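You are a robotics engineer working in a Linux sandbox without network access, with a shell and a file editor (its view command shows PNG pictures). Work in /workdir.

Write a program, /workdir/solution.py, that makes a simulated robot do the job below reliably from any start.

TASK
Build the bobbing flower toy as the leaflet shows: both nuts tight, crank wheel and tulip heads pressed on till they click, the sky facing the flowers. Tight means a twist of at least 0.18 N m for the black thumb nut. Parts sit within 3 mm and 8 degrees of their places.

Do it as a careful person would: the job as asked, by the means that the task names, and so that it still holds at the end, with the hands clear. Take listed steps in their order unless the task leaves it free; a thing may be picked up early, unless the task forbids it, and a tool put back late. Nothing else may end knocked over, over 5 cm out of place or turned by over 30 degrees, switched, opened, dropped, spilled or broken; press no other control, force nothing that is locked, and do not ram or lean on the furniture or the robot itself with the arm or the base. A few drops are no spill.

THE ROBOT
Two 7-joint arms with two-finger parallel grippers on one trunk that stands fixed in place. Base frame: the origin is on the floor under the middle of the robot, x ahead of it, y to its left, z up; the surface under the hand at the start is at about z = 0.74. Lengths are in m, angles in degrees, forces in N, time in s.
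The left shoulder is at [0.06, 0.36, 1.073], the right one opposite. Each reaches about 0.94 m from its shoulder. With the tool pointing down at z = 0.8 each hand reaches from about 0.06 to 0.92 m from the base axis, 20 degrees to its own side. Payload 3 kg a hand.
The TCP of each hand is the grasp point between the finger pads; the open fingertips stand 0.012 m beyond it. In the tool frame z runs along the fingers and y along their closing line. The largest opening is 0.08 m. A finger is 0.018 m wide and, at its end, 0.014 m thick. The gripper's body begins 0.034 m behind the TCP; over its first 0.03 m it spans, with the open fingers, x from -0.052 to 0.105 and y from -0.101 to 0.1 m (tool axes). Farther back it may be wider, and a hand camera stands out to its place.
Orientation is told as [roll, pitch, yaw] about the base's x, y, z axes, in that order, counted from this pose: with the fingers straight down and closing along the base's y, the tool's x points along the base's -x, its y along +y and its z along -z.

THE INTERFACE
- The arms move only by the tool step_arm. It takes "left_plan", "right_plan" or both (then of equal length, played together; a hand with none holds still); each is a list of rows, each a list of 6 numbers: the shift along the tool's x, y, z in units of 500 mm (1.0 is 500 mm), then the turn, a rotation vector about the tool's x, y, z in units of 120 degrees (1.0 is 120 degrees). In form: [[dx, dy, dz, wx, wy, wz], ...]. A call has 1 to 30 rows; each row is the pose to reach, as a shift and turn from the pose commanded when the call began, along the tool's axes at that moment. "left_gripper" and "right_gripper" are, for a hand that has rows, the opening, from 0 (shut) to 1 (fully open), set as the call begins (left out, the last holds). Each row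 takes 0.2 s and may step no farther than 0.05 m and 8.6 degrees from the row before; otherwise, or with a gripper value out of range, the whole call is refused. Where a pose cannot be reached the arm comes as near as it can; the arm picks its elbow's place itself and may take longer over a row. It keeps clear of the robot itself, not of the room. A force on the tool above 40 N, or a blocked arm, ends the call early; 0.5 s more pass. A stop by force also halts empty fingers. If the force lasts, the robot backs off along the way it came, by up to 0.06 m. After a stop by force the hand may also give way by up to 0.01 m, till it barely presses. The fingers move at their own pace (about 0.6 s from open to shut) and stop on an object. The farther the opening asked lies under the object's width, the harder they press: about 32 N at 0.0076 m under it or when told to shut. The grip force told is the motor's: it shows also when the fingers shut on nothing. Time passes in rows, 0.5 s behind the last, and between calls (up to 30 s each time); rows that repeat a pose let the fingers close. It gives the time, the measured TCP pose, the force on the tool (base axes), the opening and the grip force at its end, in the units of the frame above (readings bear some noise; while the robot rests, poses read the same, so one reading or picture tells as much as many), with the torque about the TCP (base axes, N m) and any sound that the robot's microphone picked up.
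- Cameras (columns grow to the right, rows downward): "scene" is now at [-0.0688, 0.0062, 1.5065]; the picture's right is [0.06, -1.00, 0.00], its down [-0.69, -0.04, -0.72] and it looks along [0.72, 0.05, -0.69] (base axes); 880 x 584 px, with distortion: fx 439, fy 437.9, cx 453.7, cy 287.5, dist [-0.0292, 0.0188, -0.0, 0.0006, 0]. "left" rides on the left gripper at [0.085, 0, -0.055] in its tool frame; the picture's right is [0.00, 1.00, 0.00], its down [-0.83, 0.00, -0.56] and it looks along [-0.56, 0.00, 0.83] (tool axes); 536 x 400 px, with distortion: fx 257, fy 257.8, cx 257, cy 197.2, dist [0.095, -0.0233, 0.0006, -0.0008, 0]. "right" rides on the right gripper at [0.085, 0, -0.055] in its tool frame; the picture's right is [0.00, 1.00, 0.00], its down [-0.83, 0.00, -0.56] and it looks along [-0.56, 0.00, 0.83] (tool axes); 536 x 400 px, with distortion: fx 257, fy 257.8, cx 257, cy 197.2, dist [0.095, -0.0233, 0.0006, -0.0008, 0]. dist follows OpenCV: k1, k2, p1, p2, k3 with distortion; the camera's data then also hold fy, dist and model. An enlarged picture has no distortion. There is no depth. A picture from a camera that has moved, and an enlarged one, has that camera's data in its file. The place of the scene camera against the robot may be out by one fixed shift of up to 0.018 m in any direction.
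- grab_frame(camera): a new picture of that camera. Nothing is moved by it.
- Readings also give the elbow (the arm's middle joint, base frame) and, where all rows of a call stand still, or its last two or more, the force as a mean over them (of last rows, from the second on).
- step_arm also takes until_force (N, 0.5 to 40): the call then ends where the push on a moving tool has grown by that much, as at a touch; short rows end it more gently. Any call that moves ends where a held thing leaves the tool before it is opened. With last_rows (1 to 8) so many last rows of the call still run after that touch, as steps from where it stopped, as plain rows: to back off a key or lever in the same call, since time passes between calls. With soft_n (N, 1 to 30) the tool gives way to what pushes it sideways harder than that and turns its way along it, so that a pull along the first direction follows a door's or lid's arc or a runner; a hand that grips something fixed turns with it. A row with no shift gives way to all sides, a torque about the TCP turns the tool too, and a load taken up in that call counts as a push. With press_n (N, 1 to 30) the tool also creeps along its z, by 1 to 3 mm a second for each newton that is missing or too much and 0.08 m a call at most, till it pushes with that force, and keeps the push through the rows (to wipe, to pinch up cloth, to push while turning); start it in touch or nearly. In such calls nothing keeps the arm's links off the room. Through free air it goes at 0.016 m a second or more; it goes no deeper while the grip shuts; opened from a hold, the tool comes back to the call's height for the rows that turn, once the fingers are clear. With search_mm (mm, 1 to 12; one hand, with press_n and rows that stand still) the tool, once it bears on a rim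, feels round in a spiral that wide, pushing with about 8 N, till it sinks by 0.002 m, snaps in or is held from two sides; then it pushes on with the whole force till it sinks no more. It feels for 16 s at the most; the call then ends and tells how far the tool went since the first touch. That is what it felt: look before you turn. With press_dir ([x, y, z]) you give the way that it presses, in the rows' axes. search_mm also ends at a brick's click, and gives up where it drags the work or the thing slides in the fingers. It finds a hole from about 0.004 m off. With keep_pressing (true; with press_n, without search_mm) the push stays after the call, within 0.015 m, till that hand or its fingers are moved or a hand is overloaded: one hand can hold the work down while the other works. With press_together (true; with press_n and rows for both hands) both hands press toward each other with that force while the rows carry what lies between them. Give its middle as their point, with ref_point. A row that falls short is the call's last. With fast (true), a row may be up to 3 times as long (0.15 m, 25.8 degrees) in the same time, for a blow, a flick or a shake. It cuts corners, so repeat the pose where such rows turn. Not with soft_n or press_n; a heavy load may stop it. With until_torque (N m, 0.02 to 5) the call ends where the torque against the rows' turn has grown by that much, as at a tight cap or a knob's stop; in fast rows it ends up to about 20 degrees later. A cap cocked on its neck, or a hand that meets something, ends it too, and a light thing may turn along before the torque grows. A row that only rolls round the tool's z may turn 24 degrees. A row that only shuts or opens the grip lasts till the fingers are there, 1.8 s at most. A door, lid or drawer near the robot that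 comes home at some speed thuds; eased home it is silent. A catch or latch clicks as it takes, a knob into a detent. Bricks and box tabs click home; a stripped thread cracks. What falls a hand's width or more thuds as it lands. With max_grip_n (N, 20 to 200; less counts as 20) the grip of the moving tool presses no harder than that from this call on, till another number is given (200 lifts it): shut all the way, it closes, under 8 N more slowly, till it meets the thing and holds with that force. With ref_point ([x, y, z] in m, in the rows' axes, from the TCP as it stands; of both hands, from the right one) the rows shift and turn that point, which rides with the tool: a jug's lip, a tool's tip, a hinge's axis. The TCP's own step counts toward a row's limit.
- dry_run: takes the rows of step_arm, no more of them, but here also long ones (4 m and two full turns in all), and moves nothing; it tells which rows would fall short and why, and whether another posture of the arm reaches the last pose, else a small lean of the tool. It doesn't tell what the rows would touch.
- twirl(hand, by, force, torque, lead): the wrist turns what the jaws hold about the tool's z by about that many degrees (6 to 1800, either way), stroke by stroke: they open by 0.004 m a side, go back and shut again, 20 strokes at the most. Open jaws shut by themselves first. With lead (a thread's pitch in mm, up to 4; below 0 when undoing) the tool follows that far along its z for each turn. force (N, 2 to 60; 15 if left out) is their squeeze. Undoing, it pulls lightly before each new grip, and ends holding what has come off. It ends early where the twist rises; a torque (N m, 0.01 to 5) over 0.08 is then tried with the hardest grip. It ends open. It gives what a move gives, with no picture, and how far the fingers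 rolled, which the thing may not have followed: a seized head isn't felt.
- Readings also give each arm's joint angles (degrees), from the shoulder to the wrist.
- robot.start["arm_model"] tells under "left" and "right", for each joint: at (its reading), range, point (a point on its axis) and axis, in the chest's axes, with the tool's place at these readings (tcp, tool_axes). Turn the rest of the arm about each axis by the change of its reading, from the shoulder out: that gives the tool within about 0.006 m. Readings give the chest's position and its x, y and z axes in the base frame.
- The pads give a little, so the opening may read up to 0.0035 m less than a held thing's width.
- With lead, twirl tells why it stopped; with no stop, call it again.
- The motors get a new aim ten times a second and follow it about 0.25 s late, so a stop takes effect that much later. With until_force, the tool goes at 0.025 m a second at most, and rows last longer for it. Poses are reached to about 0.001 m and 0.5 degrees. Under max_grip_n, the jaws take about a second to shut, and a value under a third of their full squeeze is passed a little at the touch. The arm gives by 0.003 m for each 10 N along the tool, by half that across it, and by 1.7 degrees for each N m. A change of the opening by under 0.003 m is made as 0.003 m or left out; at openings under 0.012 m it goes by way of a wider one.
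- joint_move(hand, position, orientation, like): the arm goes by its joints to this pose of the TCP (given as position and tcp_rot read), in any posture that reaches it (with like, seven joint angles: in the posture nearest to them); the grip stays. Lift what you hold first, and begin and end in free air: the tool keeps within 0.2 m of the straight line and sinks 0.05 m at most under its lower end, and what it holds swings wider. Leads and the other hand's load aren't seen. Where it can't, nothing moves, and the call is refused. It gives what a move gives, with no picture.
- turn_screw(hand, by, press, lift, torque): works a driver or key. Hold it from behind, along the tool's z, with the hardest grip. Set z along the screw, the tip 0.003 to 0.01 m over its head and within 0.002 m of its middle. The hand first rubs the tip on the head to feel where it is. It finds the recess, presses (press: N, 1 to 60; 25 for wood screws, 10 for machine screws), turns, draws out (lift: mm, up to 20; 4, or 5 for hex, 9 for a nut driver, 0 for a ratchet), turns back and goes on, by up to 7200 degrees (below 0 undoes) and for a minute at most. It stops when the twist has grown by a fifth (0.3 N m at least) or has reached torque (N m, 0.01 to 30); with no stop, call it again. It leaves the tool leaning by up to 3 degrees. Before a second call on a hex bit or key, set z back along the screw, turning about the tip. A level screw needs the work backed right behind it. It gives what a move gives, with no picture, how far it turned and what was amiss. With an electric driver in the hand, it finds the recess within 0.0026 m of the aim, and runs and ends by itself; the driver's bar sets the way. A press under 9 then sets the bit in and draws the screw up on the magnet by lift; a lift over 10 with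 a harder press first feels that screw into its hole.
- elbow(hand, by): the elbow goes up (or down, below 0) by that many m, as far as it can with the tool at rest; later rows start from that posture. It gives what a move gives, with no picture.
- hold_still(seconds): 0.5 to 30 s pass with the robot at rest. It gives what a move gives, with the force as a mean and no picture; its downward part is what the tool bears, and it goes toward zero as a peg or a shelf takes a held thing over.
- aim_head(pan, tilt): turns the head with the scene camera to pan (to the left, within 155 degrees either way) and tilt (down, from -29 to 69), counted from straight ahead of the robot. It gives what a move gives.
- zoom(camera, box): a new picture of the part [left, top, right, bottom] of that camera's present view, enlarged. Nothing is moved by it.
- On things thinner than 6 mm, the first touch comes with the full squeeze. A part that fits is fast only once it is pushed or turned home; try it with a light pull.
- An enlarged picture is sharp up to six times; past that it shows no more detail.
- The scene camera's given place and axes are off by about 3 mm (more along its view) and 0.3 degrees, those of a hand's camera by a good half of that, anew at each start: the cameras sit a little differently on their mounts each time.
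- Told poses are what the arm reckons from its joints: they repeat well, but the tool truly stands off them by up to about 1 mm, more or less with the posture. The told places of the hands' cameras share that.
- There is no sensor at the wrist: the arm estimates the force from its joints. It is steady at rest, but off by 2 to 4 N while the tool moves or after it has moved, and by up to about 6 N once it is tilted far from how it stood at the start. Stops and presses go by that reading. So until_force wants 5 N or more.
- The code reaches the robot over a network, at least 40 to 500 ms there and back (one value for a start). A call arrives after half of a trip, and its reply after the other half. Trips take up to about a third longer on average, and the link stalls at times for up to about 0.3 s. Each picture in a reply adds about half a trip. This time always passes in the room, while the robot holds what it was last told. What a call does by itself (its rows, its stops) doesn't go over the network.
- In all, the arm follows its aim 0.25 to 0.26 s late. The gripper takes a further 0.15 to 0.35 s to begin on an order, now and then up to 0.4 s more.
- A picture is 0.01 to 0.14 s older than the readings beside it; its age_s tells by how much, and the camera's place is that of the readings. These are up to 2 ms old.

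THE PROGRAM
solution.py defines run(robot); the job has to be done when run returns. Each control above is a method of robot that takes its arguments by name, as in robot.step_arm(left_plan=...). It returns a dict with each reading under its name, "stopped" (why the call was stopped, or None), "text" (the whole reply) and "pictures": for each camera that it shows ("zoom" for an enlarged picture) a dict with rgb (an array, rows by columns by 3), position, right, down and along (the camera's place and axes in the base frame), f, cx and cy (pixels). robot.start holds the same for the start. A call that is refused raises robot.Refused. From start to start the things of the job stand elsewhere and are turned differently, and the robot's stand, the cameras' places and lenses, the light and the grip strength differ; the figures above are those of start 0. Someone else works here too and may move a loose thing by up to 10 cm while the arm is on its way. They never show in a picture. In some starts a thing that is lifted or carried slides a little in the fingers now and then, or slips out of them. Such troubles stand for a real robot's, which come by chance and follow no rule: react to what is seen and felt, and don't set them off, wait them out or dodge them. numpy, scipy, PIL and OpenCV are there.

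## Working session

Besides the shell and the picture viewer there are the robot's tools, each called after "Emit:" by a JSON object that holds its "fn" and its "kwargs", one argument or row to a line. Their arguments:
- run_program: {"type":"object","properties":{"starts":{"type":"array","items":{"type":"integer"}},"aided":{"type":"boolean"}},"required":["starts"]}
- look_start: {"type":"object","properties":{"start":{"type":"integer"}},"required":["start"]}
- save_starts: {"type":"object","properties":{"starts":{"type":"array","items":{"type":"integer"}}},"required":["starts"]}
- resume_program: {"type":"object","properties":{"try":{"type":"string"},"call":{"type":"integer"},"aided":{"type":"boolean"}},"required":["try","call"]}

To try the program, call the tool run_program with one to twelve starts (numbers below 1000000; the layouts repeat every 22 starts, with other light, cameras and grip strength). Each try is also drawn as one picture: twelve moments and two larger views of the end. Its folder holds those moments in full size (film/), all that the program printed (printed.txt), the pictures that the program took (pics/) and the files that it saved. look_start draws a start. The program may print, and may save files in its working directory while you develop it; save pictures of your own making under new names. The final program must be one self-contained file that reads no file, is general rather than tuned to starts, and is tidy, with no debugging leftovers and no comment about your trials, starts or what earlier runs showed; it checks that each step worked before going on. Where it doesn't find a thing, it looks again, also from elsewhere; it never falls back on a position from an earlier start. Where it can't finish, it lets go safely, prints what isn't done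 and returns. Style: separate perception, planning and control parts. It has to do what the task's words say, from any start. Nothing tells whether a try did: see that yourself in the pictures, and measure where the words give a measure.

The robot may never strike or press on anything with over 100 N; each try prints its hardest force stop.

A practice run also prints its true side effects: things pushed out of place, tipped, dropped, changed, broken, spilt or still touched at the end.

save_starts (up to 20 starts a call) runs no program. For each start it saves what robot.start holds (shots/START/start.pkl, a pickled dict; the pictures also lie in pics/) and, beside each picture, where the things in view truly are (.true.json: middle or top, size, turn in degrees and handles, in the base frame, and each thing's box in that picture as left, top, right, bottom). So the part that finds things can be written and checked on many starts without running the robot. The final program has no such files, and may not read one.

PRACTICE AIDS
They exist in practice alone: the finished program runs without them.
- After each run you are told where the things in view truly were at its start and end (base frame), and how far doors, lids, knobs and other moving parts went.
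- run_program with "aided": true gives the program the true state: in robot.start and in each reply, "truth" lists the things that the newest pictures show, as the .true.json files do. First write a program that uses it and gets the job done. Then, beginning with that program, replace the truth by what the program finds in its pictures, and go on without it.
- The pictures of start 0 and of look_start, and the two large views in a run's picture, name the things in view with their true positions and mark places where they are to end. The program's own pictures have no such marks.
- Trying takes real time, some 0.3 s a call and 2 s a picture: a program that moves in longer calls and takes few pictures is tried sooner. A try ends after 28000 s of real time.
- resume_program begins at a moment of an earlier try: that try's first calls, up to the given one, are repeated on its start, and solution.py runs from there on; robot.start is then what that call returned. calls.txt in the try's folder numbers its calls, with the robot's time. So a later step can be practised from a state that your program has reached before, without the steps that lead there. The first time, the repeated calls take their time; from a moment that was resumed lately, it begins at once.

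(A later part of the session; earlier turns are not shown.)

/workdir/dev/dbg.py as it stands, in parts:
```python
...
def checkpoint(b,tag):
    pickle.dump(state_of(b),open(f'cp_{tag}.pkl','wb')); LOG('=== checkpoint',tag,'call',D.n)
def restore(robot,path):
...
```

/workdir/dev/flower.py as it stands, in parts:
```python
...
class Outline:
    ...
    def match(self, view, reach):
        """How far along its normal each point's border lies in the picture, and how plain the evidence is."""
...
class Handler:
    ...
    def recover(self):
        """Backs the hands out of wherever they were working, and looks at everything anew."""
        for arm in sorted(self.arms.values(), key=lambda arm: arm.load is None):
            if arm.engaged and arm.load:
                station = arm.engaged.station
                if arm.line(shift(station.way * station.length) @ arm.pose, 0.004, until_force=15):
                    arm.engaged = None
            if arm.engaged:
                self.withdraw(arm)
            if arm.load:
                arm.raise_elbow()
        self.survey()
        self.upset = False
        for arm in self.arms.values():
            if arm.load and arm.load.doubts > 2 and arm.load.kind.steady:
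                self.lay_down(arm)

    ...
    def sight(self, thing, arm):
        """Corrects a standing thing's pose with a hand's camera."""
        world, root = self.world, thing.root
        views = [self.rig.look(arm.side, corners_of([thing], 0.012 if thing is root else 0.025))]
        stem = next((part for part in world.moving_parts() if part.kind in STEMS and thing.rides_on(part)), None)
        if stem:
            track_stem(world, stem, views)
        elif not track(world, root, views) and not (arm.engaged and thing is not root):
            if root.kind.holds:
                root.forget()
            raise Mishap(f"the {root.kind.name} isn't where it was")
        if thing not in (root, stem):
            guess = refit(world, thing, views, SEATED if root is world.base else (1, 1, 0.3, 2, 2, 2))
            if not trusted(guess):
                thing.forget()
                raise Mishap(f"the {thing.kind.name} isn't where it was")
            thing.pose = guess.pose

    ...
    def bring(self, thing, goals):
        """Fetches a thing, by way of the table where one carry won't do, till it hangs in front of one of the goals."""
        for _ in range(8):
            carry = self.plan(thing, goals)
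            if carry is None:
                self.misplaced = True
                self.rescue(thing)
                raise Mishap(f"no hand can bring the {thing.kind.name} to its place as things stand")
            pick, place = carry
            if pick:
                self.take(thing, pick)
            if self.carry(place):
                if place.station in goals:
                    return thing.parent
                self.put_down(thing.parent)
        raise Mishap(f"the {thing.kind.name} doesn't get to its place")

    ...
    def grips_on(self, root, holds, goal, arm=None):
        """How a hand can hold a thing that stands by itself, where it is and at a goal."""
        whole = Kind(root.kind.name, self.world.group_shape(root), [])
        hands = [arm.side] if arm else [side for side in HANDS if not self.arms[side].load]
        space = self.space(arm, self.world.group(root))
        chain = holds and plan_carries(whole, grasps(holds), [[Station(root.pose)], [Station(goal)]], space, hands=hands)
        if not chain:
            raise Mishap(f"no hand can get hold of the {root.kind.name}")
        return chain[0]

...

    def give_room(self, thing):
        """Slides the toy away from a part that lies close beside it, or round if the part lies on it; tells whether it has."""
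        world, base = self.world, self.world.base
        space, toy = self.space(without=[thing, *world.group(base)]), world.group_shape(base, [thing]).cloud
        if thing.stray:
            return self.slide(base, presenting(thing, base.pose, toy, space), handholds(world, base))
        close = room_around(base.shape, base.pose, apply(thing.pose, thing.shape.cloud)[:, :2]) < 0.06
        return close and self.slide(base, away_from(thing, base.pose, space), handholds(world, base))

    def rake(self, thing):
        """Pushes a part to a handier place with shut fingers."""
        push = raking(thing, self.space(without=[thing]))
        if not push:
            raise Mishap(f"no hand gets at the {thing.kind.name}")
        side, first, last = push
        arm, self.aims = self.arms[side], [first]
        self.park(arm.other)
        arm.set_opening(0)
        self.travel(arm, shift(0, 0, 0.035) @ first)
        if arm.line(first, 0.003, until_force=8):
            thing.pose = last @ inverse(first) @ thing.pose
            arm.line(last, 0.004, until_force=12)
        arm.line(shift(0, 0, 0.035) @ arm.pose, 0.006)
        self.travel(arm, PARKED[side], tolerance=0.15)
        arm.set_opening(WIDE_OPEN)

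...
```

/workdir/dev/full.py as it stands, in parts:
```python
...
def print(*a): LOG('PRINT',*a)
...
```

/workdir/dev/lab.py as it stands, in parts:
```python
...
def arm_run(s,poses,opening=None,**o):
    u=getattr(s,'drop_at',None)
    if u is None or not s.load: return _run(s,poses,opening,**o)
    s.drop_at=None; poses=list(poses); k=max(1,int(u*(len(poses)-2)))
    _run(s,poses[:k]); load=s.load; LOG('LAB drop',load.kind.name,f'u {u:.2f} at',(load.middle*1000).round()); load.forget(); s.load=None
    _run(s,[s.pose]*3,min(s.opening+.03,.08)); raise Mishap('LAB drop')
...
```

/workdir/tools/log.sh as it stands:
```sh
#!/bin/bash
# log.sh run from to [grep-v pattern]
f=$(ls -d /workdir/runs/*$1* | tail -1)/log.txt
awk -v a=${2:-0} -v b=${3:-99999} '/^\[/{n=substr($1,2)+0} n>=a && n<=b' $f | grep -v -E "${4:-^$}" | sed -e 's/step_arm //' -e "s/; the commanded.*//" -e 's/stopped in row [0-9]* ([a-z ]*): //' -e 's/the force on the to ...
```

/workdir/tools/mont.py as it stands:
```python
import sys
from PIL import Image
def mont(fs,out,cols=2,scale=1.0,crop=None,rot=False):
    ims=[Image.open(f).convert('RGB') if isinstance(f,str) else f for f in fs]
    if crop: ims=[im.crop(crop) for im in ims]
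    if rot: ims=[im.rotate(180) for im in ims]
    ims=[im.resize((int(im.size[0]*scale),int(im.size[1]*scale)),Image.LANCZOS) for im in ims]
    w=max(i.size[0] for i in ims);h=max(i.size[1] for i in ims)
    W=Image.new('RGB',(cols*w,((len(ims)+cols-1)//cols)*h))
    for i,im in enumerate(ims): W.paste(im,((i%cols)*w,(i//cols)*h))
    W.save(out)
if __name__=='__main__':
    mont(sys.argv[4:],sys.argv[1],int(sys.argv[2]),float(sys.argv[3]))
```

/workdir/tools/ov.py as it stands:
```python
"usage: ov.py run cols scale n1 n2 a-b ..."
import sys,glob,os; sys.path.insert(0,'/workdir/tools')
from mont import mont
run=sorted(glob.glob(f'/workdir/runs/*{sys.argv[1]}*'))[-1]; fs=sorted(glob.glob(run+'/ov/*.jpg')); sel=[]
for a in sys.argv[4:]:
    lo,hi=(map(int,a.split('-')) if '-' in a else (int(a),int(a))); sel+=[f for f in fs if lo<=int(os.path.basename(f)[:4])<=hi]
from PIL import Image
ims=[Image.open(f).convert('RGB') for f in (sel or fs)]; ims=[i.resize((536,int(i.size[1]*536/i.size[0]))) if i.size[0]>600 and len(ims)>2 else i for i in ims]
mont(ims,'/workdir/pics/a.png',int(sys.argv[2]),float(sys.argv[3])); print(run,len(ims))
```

```bash
cd /workdir && cat > tools/story.py <<'E'
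"story.py run [from to]: one line per step with its troubles"
import sys,re,glob
for d in sorted(glob.glob(f'/workdir/runs/*{sys.argv[1]}*')):
    lo,hi=(int(sys.argv[2]),int(sys.argv[3])) if len(sys.argv)>3 else (0,1e9)
    print('==',d.split('/')[-1]); cur=[]; n0=0
    def out(tag):
        global cur
        if cur:
            r=[]
            for n,m in cur:
                if r and r[-1][1]==m: r[-1][2]+=1
                else: r.append([n,m,1])
            print(' ',tag,'; '.join(f"{n} {m}"+(f' x{c}' if c>1 else '') for n,m,c in r)[:int(__import__('os').environ.get('W',420))])
        cur=[]
    for l in open(d+'/log.txt'):
        m=re.match(r'\[(\d+) \d+s\] (.*)',l)
        if not m or not lo<=int(m[1])<=hi: continue
        n,t=int(m[1]),m[2]
        if t.startswith('PRINT Trouble'):
            t=t[15:].rstrip('.').replace('the ','').replace('no hand can bring','NOPLAN').replace(' to its place as things stand','').replace("isn't where it was",'GONE').replace('LAB drop','DROP').replace('no hand can get hold of','NOHOLD').replace('no hand gets at','NOGET')
            cur.append((n,t[:60]))
        elif t.startswith(('rake','give_room','lay_down')): cur.append((n,t.split()[0]))
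        elif t.startswith('=== checkpoint'): out(t.split()[2])
        elif 'FAILED' in t: out('FAILED')
        elif t.startswith('Traceback'): cur.append((n,'CRASH'))
    out('end')
E
python tools/story.py 050_start8;  python tools/story.py 050_start10 0 1362; python tools/story.py 050_start16; python tools/story.py 050_start17; python tools/story.py 050_start18;  python tools/story.py 050_start19;  python tools/story.py 050_start20 0 866
```

```text
== 050_start8
  i8 265 DROP
  i9 314 DROP
  i10 359 DROP; 377 give_room; 410 lay_down; 415 NOPLAN long stem; 458 long stem has slid in fingers
  i11 491 DROP
  i13 559 DROP
  FAILED 611 DROP; 628 give_room; 628 rake; 628 NOGET purple tulip; 640 give_room; 640 rake; 640 NOGET purple tulip; 643 give_room; 643 rake; 643 NOGET purple tulip; 644 give_room; 644 rake; 644 NOGET purple tulip; 645 give_room; 645 rake; 645 NOGET purple tulip; 646 give_room; 646 rake; 646 NOGET purple tulip; 647 give_room; 647 rake; 647 NOGET purple tulip; 648 give_room; 648 rake; 648 NOGET purple tulip; 649 give_room; 649
  i14 661 DROP
  i15 707 DROP
  i17 813 DROP
  i18 894 DROP
== 050_start10
  i7 212 DROP; 320 crank wheel can't be found; 339 fingers didn't get round crank wheel; 386 crank wheel doesn't go in x3; 444 lay_down
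  i8 525 DROP
  i9 571 DROP
  FAILED 621 DROP; 638 give_room x3; 719 long stem GONE; 750 give_room x4; 845 NOPLAN long stem
  i10 883 DROP
  i11 935 DROP
  FAILED 981 DROP; 1091 purple tulip can't be found x2
  i12 1209 DROP
  i13 1276 DROP; 1305 lay_down; 1309 NOPLAN toadstool
  end 1362 NOHOLD sky rack
== 050_start16
  i4 99 deck has been moved; 108 deck GONE; 141 deck has slid in fingers
  i7 255 DROP
  i9 357 DROP
  i10 404 DROP
  i11 455 DROP
  i12 480 DROP
  i15 573 DROP
  i16 637 DROP; 657 yellow tulip GONE; 691 yellow tulip has been moved; 697 yellow tulip GONE
  i17 761 DROP
  i18 834 DROP; 872 fence slipped out of fingers
  FAILED 949 DROP; 975 give_room; 975 rake; 975 NOGET sky; 977 give_room; 977 rake; 977 NOGET sky; 978 give_room; 978 rake; 978 NOGET sky; 979 give_room; 979 rake; 979 NOGET sky; 980 give_room; 980 rake; 980 NOGET sky; 981 give_room; 981 rake; 981 NOGET sky; 982 give_room; 982 rake; 982 NOGET sky; 983 give_room; 983 rake; 983 NOGET sky; 984 give_room; 984 rake; 984 NOGET sky; 985 give_room; 985 rake; 985 NOGET sky; 986 give_r
== 050_start17
  i7 209 DROP
  i8 270 DROP; 295 fingers didn't close on short stem
  i9 340 DROP
  i10 391 DROP
  i11 451 DROP
  i12 499 DROP; 522 fingers didn't close on leaf pair; 548 lay_down; 553 NOPLAN leaf pair
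  i13 614 DROP
  i14 657 purple tulip GONE; 696 fingers didn't get round purple tulip; 707 purple tulip GONE x2; 775 DROP
  i15 851 DROP
  i16 906 DROP
  FAILED 945 NOPLAN toadstool x12
  FAILED 980 DROP; 1095 fence can't be found x2
  FAILED 1230 DROP; 1257 give_room; 1257 rake; 1257 NOGET sky; 1272 give_room x3; 1308 rake; 1308 NOGET sky; 1320 give_room; 1320 rake; 1320 NOGET sky; 1323 give_room; 1323 rake; 1323 NOGET sky; 1324 give_room; 1324 rake; 1324 NOGET sky; 1325 give_room; 1325 rake; 1325 NOGET sky; 1326 give_room; 1326 rake; 1326 NOGET sky; 1327 give_room; 1327 rake; 1327 NOGET sky; 1328 give_room; 1328 rake; 1328 NOGET sky; 1329 give_room; 132
== 050_start18
  i3 78 camshaft slipped out of fingers
  FAILED 223 DROP; 287 crank wheel doesn't click; 297 NOHOLD crank wheel x10
  i7 318 DROP
  i8 365 DROP; 391 lay_down; 395 NOPLAN medium stem
  i9 446 DROP
  i10 491 DROP; 508 give_room; 541 lay_down; 545 NOPLAN leaf pair; 582 lay_down; 586 NOPLAN leaf pair; 622 lay_down; 627 NOPLAN leaf pair; 651 lay_down; 655 NOPLAN leaf pair; 680 lay_down; 684 NOPLAN leaf pair
  i11 739 DROP; 774 leaf pair isn't in its place
  i12 810 DROP
  FAILED 861 DROP; 969 purple tulip can't be found x2
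  FAILED 1102 DROP; 1134 red tulip has slid in fingers; 1154 red tulip doesn't click; 1164 red tulip GONE; 1197 red tulip doesn't click x7
  i13 1350 DROP
  i14 1438 DROP
  i15 1510 DROP
  FAILED 1572 DROP; 1618 sky GONE; 1640 give_room x2; 1662 rake; 1685 give_room x2; 1708 rake; 1717 NOPLAN sky; 1736 give_room; 1736 rake; 1760 give_room; 1760 rake; 1784 give_room; 1784 rake; 1784 NOGET sky; 1785 give_room; 1785 rake; 1785 NOGET sky; 1786 give_room; 1786 rake; 1786 NOGET sky; 1787 give_room; 1787 rake; 1787 NOGET sky; 1788 give_room; 1788 rake; 1788 NOGET sky; 1789 give_room; 1789 rake; 1789 NOGET sky; 1790 
== 050_start19
  i2 38 NOHOLD base x2
  i9 269 DROP
  i11 337 DROP
  i12 388 DROP; 398 give_room; 426 lay_down; 431 NOPLAN leaf pair; 465 lay_down; 469 NOPLAN leaf pair
  i13 515 DROP; 543 leaf pair has slid in fingers
  i14 570 DROP
  i16 650 DROP; 661 give_room x2; 706 lay_down; 710 NOPLAN yellow tulip
  i17 779 DROP
  FAILED 868 DROP; 897 lay_down; 902 NOPLAN fence; 930 give_room; 930 rake; 930 NOGET fence; 933 give_room; 933 rake; 933 NOGET fence; 934 give_room; 934 rake; 934 NOGET fence; 935 give_room; 935 rake; 935 NOGET fence; 936 give_room; 936 rake; 936 NOGET fence; 937 give_room; 937 rake; 937 NOGET fence; 949 give_room; 949 rake; 949 NOGET fence; 952 give_room; 952 rake; 952 NOGET fence; 953 give_room; 953 rake; 953 NOGET fence; 
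  FAILED 966 NOPLAN sky x12
== 050_start20
  i7 237 DROP
  FAILED 299 DROP; 415 short stem can't be found; 448 short stem GONE; 563 short stem can't be found x2
  FAILED 688 DROP; 705 give_room; 705 rake; 705 NOGET medium stem; 706 give_room; 706 rake; 706 NOGET medium stem; 707 give_room; 707 rake; 707 NOGET medium stem; 708 give_room; 708 rake; 708 NOGET medium stem; 709 give_room; 709 rake; 709 NOGET medium stem; 710 give_room; 710 rake; 710 NOGET medium stem; 711 give_room; 711 rake; 711 NOGET medium stem; 712 give_room; 712 rake; 712 NOGET medium stem; 713 give_room; 713 rake; 7
  FAILED 726 DROP; 736 give_room x2; 763 rake; 763 NOGET long stem; 764 give_room; 764 rake; 764 NOGET long stem; 765 give_room; 765 rake; 765 NOGET long stem; 766 give_room; 766 rake; 766 NOGET long stem; 767 give_room; 767 rake; 767 NOGET long stem; 768 give_room; 768 rake; 768 NOGET long stem; 769 give_room; 769 rake; 769 NOGET long stem; 770 give_room; 770 rake; 770 NOGET long stem; 771 give_room; 771 rake; 771 NOGET long
  i8 797 DROP
```

```bash
cd /workdir && W=190 tools/log.sh 050_start17 940 946 "fit|joint_move|survey|recover|\] (left|right) [0-9]|!!" | head -20; W=190 tools/log.sh 050_start17 648 712 "joint_move|survey|recover|\] (left|right) [0-9]|!!" | grep -v -E "fit.*(grp|leaflet|leaf pair|red|yellow|nut)" | cut -c1-150 | awk '!/ fit /||c++<14' | head -50; python tools/ov.py 050_start17 4 0.6 657 668 670 673 693 696 707 
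```

```text
[940] right 8 {press_n: 1, } [759.4 -13.2 973.2] yaw 163 lean 10>-21 F [ 0.1 -1.1 1.3] o 33.3 
[940] withdraw right long stem
[941] right 1 {right_gripper: 0.7} [759.3 -13.2 972. ] yaw 163 lean 10>-21 F [-0.1 -2. -0.8] o 56.3 
[942] right 10 {} [ 748.1 -8.5 1025.9] yaw 163 lean 10>-21 F [ 0.8 -1.9 -0.8] o 56.3 
[942] check yellow tulip
[945] left 24 {left_gripper: 1.0} [400.2 550.4 999.2] yaw -25 lean 0>-70 F [ 0.2 -0.1 -0.1] o 79.7 (J, [-29, -22, 0, 153, 0, 49, -54]) 
[945] === checkpoint i16 call 945
[945] LAB step 15 yellow tulip OK 50 calls 85 s
[945] slide base
[945] install toadstool
[945] plan toadstool
[945] -> plan NONE 4.5s
[945] rescue toadstool
[945] PRINT Trouble: no hand can bring the toadstool to its place as things stand.
[946] right 20 {right_gripper: 1.0} [ 478.3 -426.8 1026.1] yaw 56 lean 2>-15 F [ 1.2 -1.8 -1.1] o 80.0 (J, [-33, -21, 23, 147, 10, 51, -73]) 
[648] right 10 {} [757.7 -27.4 992.8] yaw 87 lean 15>96 F [ 0.4 -1.4 -1.5] o 40.0 
[648] check leaf pair
[651] left 20 {left_gripper: 1.0} [ 408.3 522.2 1045. ] yaw -25 lean 1>-15 F [1.3 0. 1.1] o 79.7 (J, [-18, -28, -6, 151, -3, 56, -47]) 
[652] left 7 {} [ 400.3 549.9 1000.7] yaw -25 lean 0>-52 F [ 1. -0.3 0.6] o 79.7 
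[652] === checkpoint i13 call 652
[652] LAB step 12 leaf pair OK 50 calls 78 s
[652] install purple tulip
[652] misfit purple tulip out -166.6 beside 142.3 askew 0.5
[652] plan purple tulip
[652] -> plan 
 pick right [ 783.9 -204.7 758. ] yaw 57 lean 30>57 open 41 back [-15. -23. 48.] cost 1.3 in-part [ 0. -0. 18.]
 place right [754.4 -64.1 923.4] yaw 106 lean 29>106 open 56 back [ 7. -26. 48.] cost 0.0 in-part [-0. 0. 18.] 1.0s
[652] take purple tulip
[653] right 21 {right_gripper: 0.512} [ 768.8 -228. 805. ] yaw 57 lean 30>57 F [-0.4 -2.1 -2. ] o 40.0 (J, [8, 46, 1, 96, 52, 27, -92]) 
[654] fit [654] purple tulip s0.97 n119 d[-2.3 1.1 0.2 -0. -0. 1.7] {}
[655] right 1 {} [ 768.8 -221.7 796.9] yaw 57 lean 30>57 F [-0.1 -0.7 -2.1] o 40.0 
[656] right 7 {until_force: 8} [ 782.3 -203.3 757.8] yaw 57 lean 30>57 F [ 0.4 -2.1 -0.8] o 40.0 
[657] fit [657] purple tulip s0.00 n0 d[0. 0. 0. 0. 0. 0.] {}
[657] PRINT Trouble: the purple tulip isnt where it was.
[657] withdraw right
[658] right 1 {right_gripper: 0.512} [ 782.3 -203.3 757.9] yaw 57 lean 30>57 F [ 0.4 -2.1 -0.7] o 40.0 
[659] right 10 {} [ 767.6 -226.2 806. ] yaw 57 lean 30>57 F [-0.9 -1.7 -2.1] o 40.0 
[660] right 24 {right_gripper: 1.0} [ 443.9 -514.7 998.7] yaw 29 lean 4>62 F [ 0.5 -1.6 -0.8] o 80.0 (J, [-2, -19, -22, 149, -4, 48, -49]) 
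[661] right 7 {} [ 400.1 -550. 999.3] yaw 25 lean 0>-84 F [ 1.7 -1.4 -2.2] o 80.0 
[662] fit [662] purple tulip s0.82 n22 d[-1. 0.2 0. -0. -0. 1.9] {}
[662] fit [662] purple tulip s0.88 n24 d[-0.9 0.4 0. -0. -0. 16.2] {}
[662] look_about
[663] right 20 {right_gripper: 1.0} [ 703.1 -377.7 1015. ] yaw 65 lean 16>-115 F [ 0.7 -0.6 -3. ] o 80.0 (J, [8, 24, -6, 94, -12, 70, -58]) 
[665] right 24 {right_gripper: 1.0} [ 871.6 -277.5 1057.8] yaw 140 lean 32>-40 F [ 1. -1.2 -2.6] o 80.0 (J, [9, 41, 1, 67, -31, 54, -116]) 
[667] right 21 {right_gripper: 1.0} [ 446.7 -521. 1056.6] yaw 36 lean 3>-36 F [-0.1 0. -2.5] o 80.0 (J, [-9, -24, -13, 146, -8, 54, -53]) 
[668] right 8 {} [ 400.1 -550.6 1001. ] yaw 25 lean 0>-155 F [ 0.6 -1. -2. ] o 80.0 
[669] left 20 {left_gripper: 1.0} [ 618.5 112.9 1011.6] yaw -56 lean 13>116 F [0.1 0.5 0. ] o 79.7 (J, [6, 21, 22, 99, -16, 73, -21]) 
[670] left 10 {} [ 680.4 -16.5 1015.4] yaw -65 lean 16>115 F [0.3 0.3 0.5] o 79.7 
[672] left 24 {left_gripper: 1.0} [ 750.1 -57.1 1057.9] yaw -140 lean 32>40 F [ 0.2 -0.5 0.1] o 79.7 (J, [29, 53, 19, 46, -47, 80, -92]) 
[674] left 20 {left_gripper: 1.0} [ 501. 371.8 1055.5] yaw -58 lean 9>39 F [ 0.7 -0.7 -0.1] o 79.7 (J, [-7, -21, 7, 145, -4, 48, -56]) 
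[675] left 13 {} [400.9 550.1 999.9] yaw -25 lean 0>110 F [ 0.6 -0.8 -0.1] o 79.7 
[676] fit [664, 666, 671, 673, 676] purple tulip s0.12 n331 d[ 1.9 -0.1 -1.5 3.6 -5. -10.4] {left: [-0.2, 0.4, -0.2], scene: [0.7, -1.7, 1.1]}
[676] fit [664, 666, 671, 673, 676] purple tulip s0.62 n250 d[-2.8 2.3 0.4 0.8 -0. 16.2] {left: [0.3, -1.1, 0.4], right: [-0.3, 0.6, -0.3], scene: [0.
[676] fit [664, 666, 671, 673, 676] purple tulip s0.52 n287 d[ 0. 2.2 -0.8 -6.2 -9.8 1.3] {left: [0.3, 0.5, 0.5], right: [-0.4, -0.9, -0.4], scene: [0
[676] fit [664, 666, 671, 673, 676] purple tulip s0.62 n273 d[ 0.1 2.4 -1.4 -2.7 -5.7 7.9] {left: [0.3, -1.0, 0.5], right: [-0.2, 0.4, -0.2], scene: [
[676] fit [664, 666, 671, 673, 676] purple tulip s0.58 n256 d[ 0.4 1.7 -2.5 -1. -5.2 3.3] {left: [-0.2, -0.1, 0.8], right: [0.2, -0.4, -0.7], scene: [
[676] fit [664, 666, 671, 673, 676] purple tulip s0.51 n277 d[ -0.3 2.5 -0.6 -7.5 -10.3 9.2] {left: [0.9, 0.7, 0.3], right: [-0.9, -1.0, -0.2], scene:
[676] fit [664, 666, 671, 673, 676] purple tulip s0.61 n250 d[ 0.5 1.7 -2.6 1. -13.7 -8.8] {left: [0.0, 0.7, 1.1], right: [0.2, -0.9, -0.7], scene: [-
[676] fit [664, 666, 671, 673, 676] purple tulip s0.49 n289 d[ 0.8 2.2 -1.7 1.2 23.5 7.9] {left: [0.7, 0.7, 0.1], right: [-0.8, -1.0, -0.1], scene: [0
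[676] fit [664, 666, 671, 673, 676] purple tulip s0.62 n255 d[ 0.9 4.3 -5.5 0.2 -1.7 1.2] {left: [1.0, -0.9, 1.0], right: [-1.0, 0.6, -0.7], scene: [-
[676] fit [664, 666, 671, 673, 676] purple tulip s0.60 n274 d[ 1.4 2.5 -3.8 14.4 -4.8 7.8] {left: [-0.2, -0.3, 0.3], scene: [-0.0, 1.6, -0.6]}
[676] find_anyhow purple tulip [ 0.78 -0.2 ] s0.63 [ 781.1 -202.4 755.6] (z-axis, array([-0.04, 0. , 1. ])) 18s
[676] look_about
[677] right 23 {right_gripper: 1.0} [ 747.6 -293.6 1016.1] yaw 65 lean 16>-115 F [ 0.3 -1.6 -2.6] o 80.0 (J, [7, 34, 2, 76, -14, 79, -52]) 
[679] right 24 {right_gripper: 1.0} [ 887.5 -199.2 1058.3] yaw 140 lean 32>-40 F [ 0.6 -1.8 -2.9] o 80.0 (J, [13, 54, 7, 46, -35, 66, -113]) 
/workdir/runs/050_start17 5
```

View /workdir/pics/a.png

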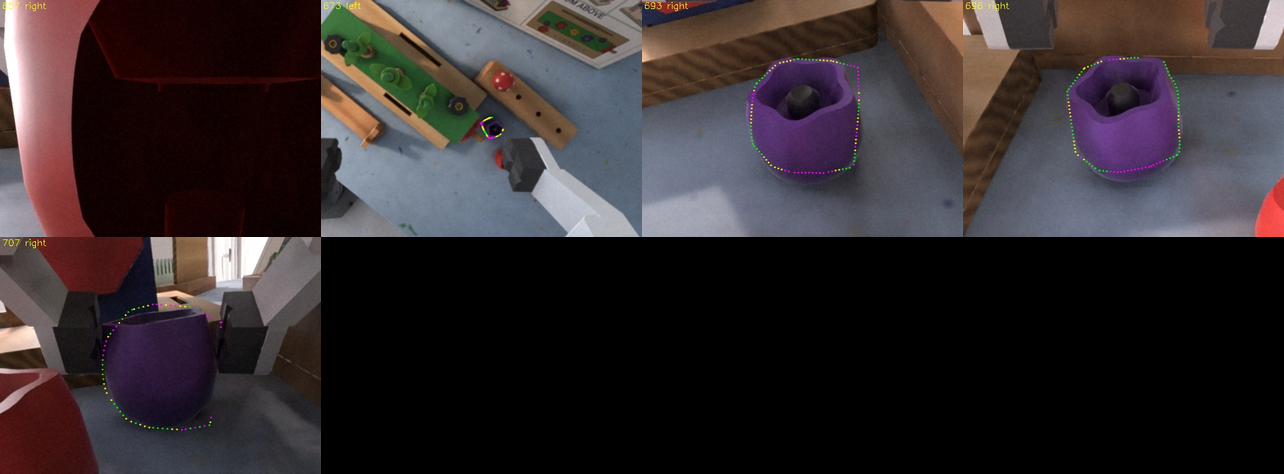

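```bash
cd /workdir; ls; wc -l src/*.py
```

```text
dev
pics
runs
shots
solution.py
src
start0
tools
   111 src/10_geometry.py
   250 src/20_shapes.py
   160 src/25_things.py
   357 src/30_vision.py
   278 src/35_world.py
   721 src/50_planning.py
   163 src/60_control.py
   670 src/70_job.py
    47 src/80_steps.py
  2757 total
```

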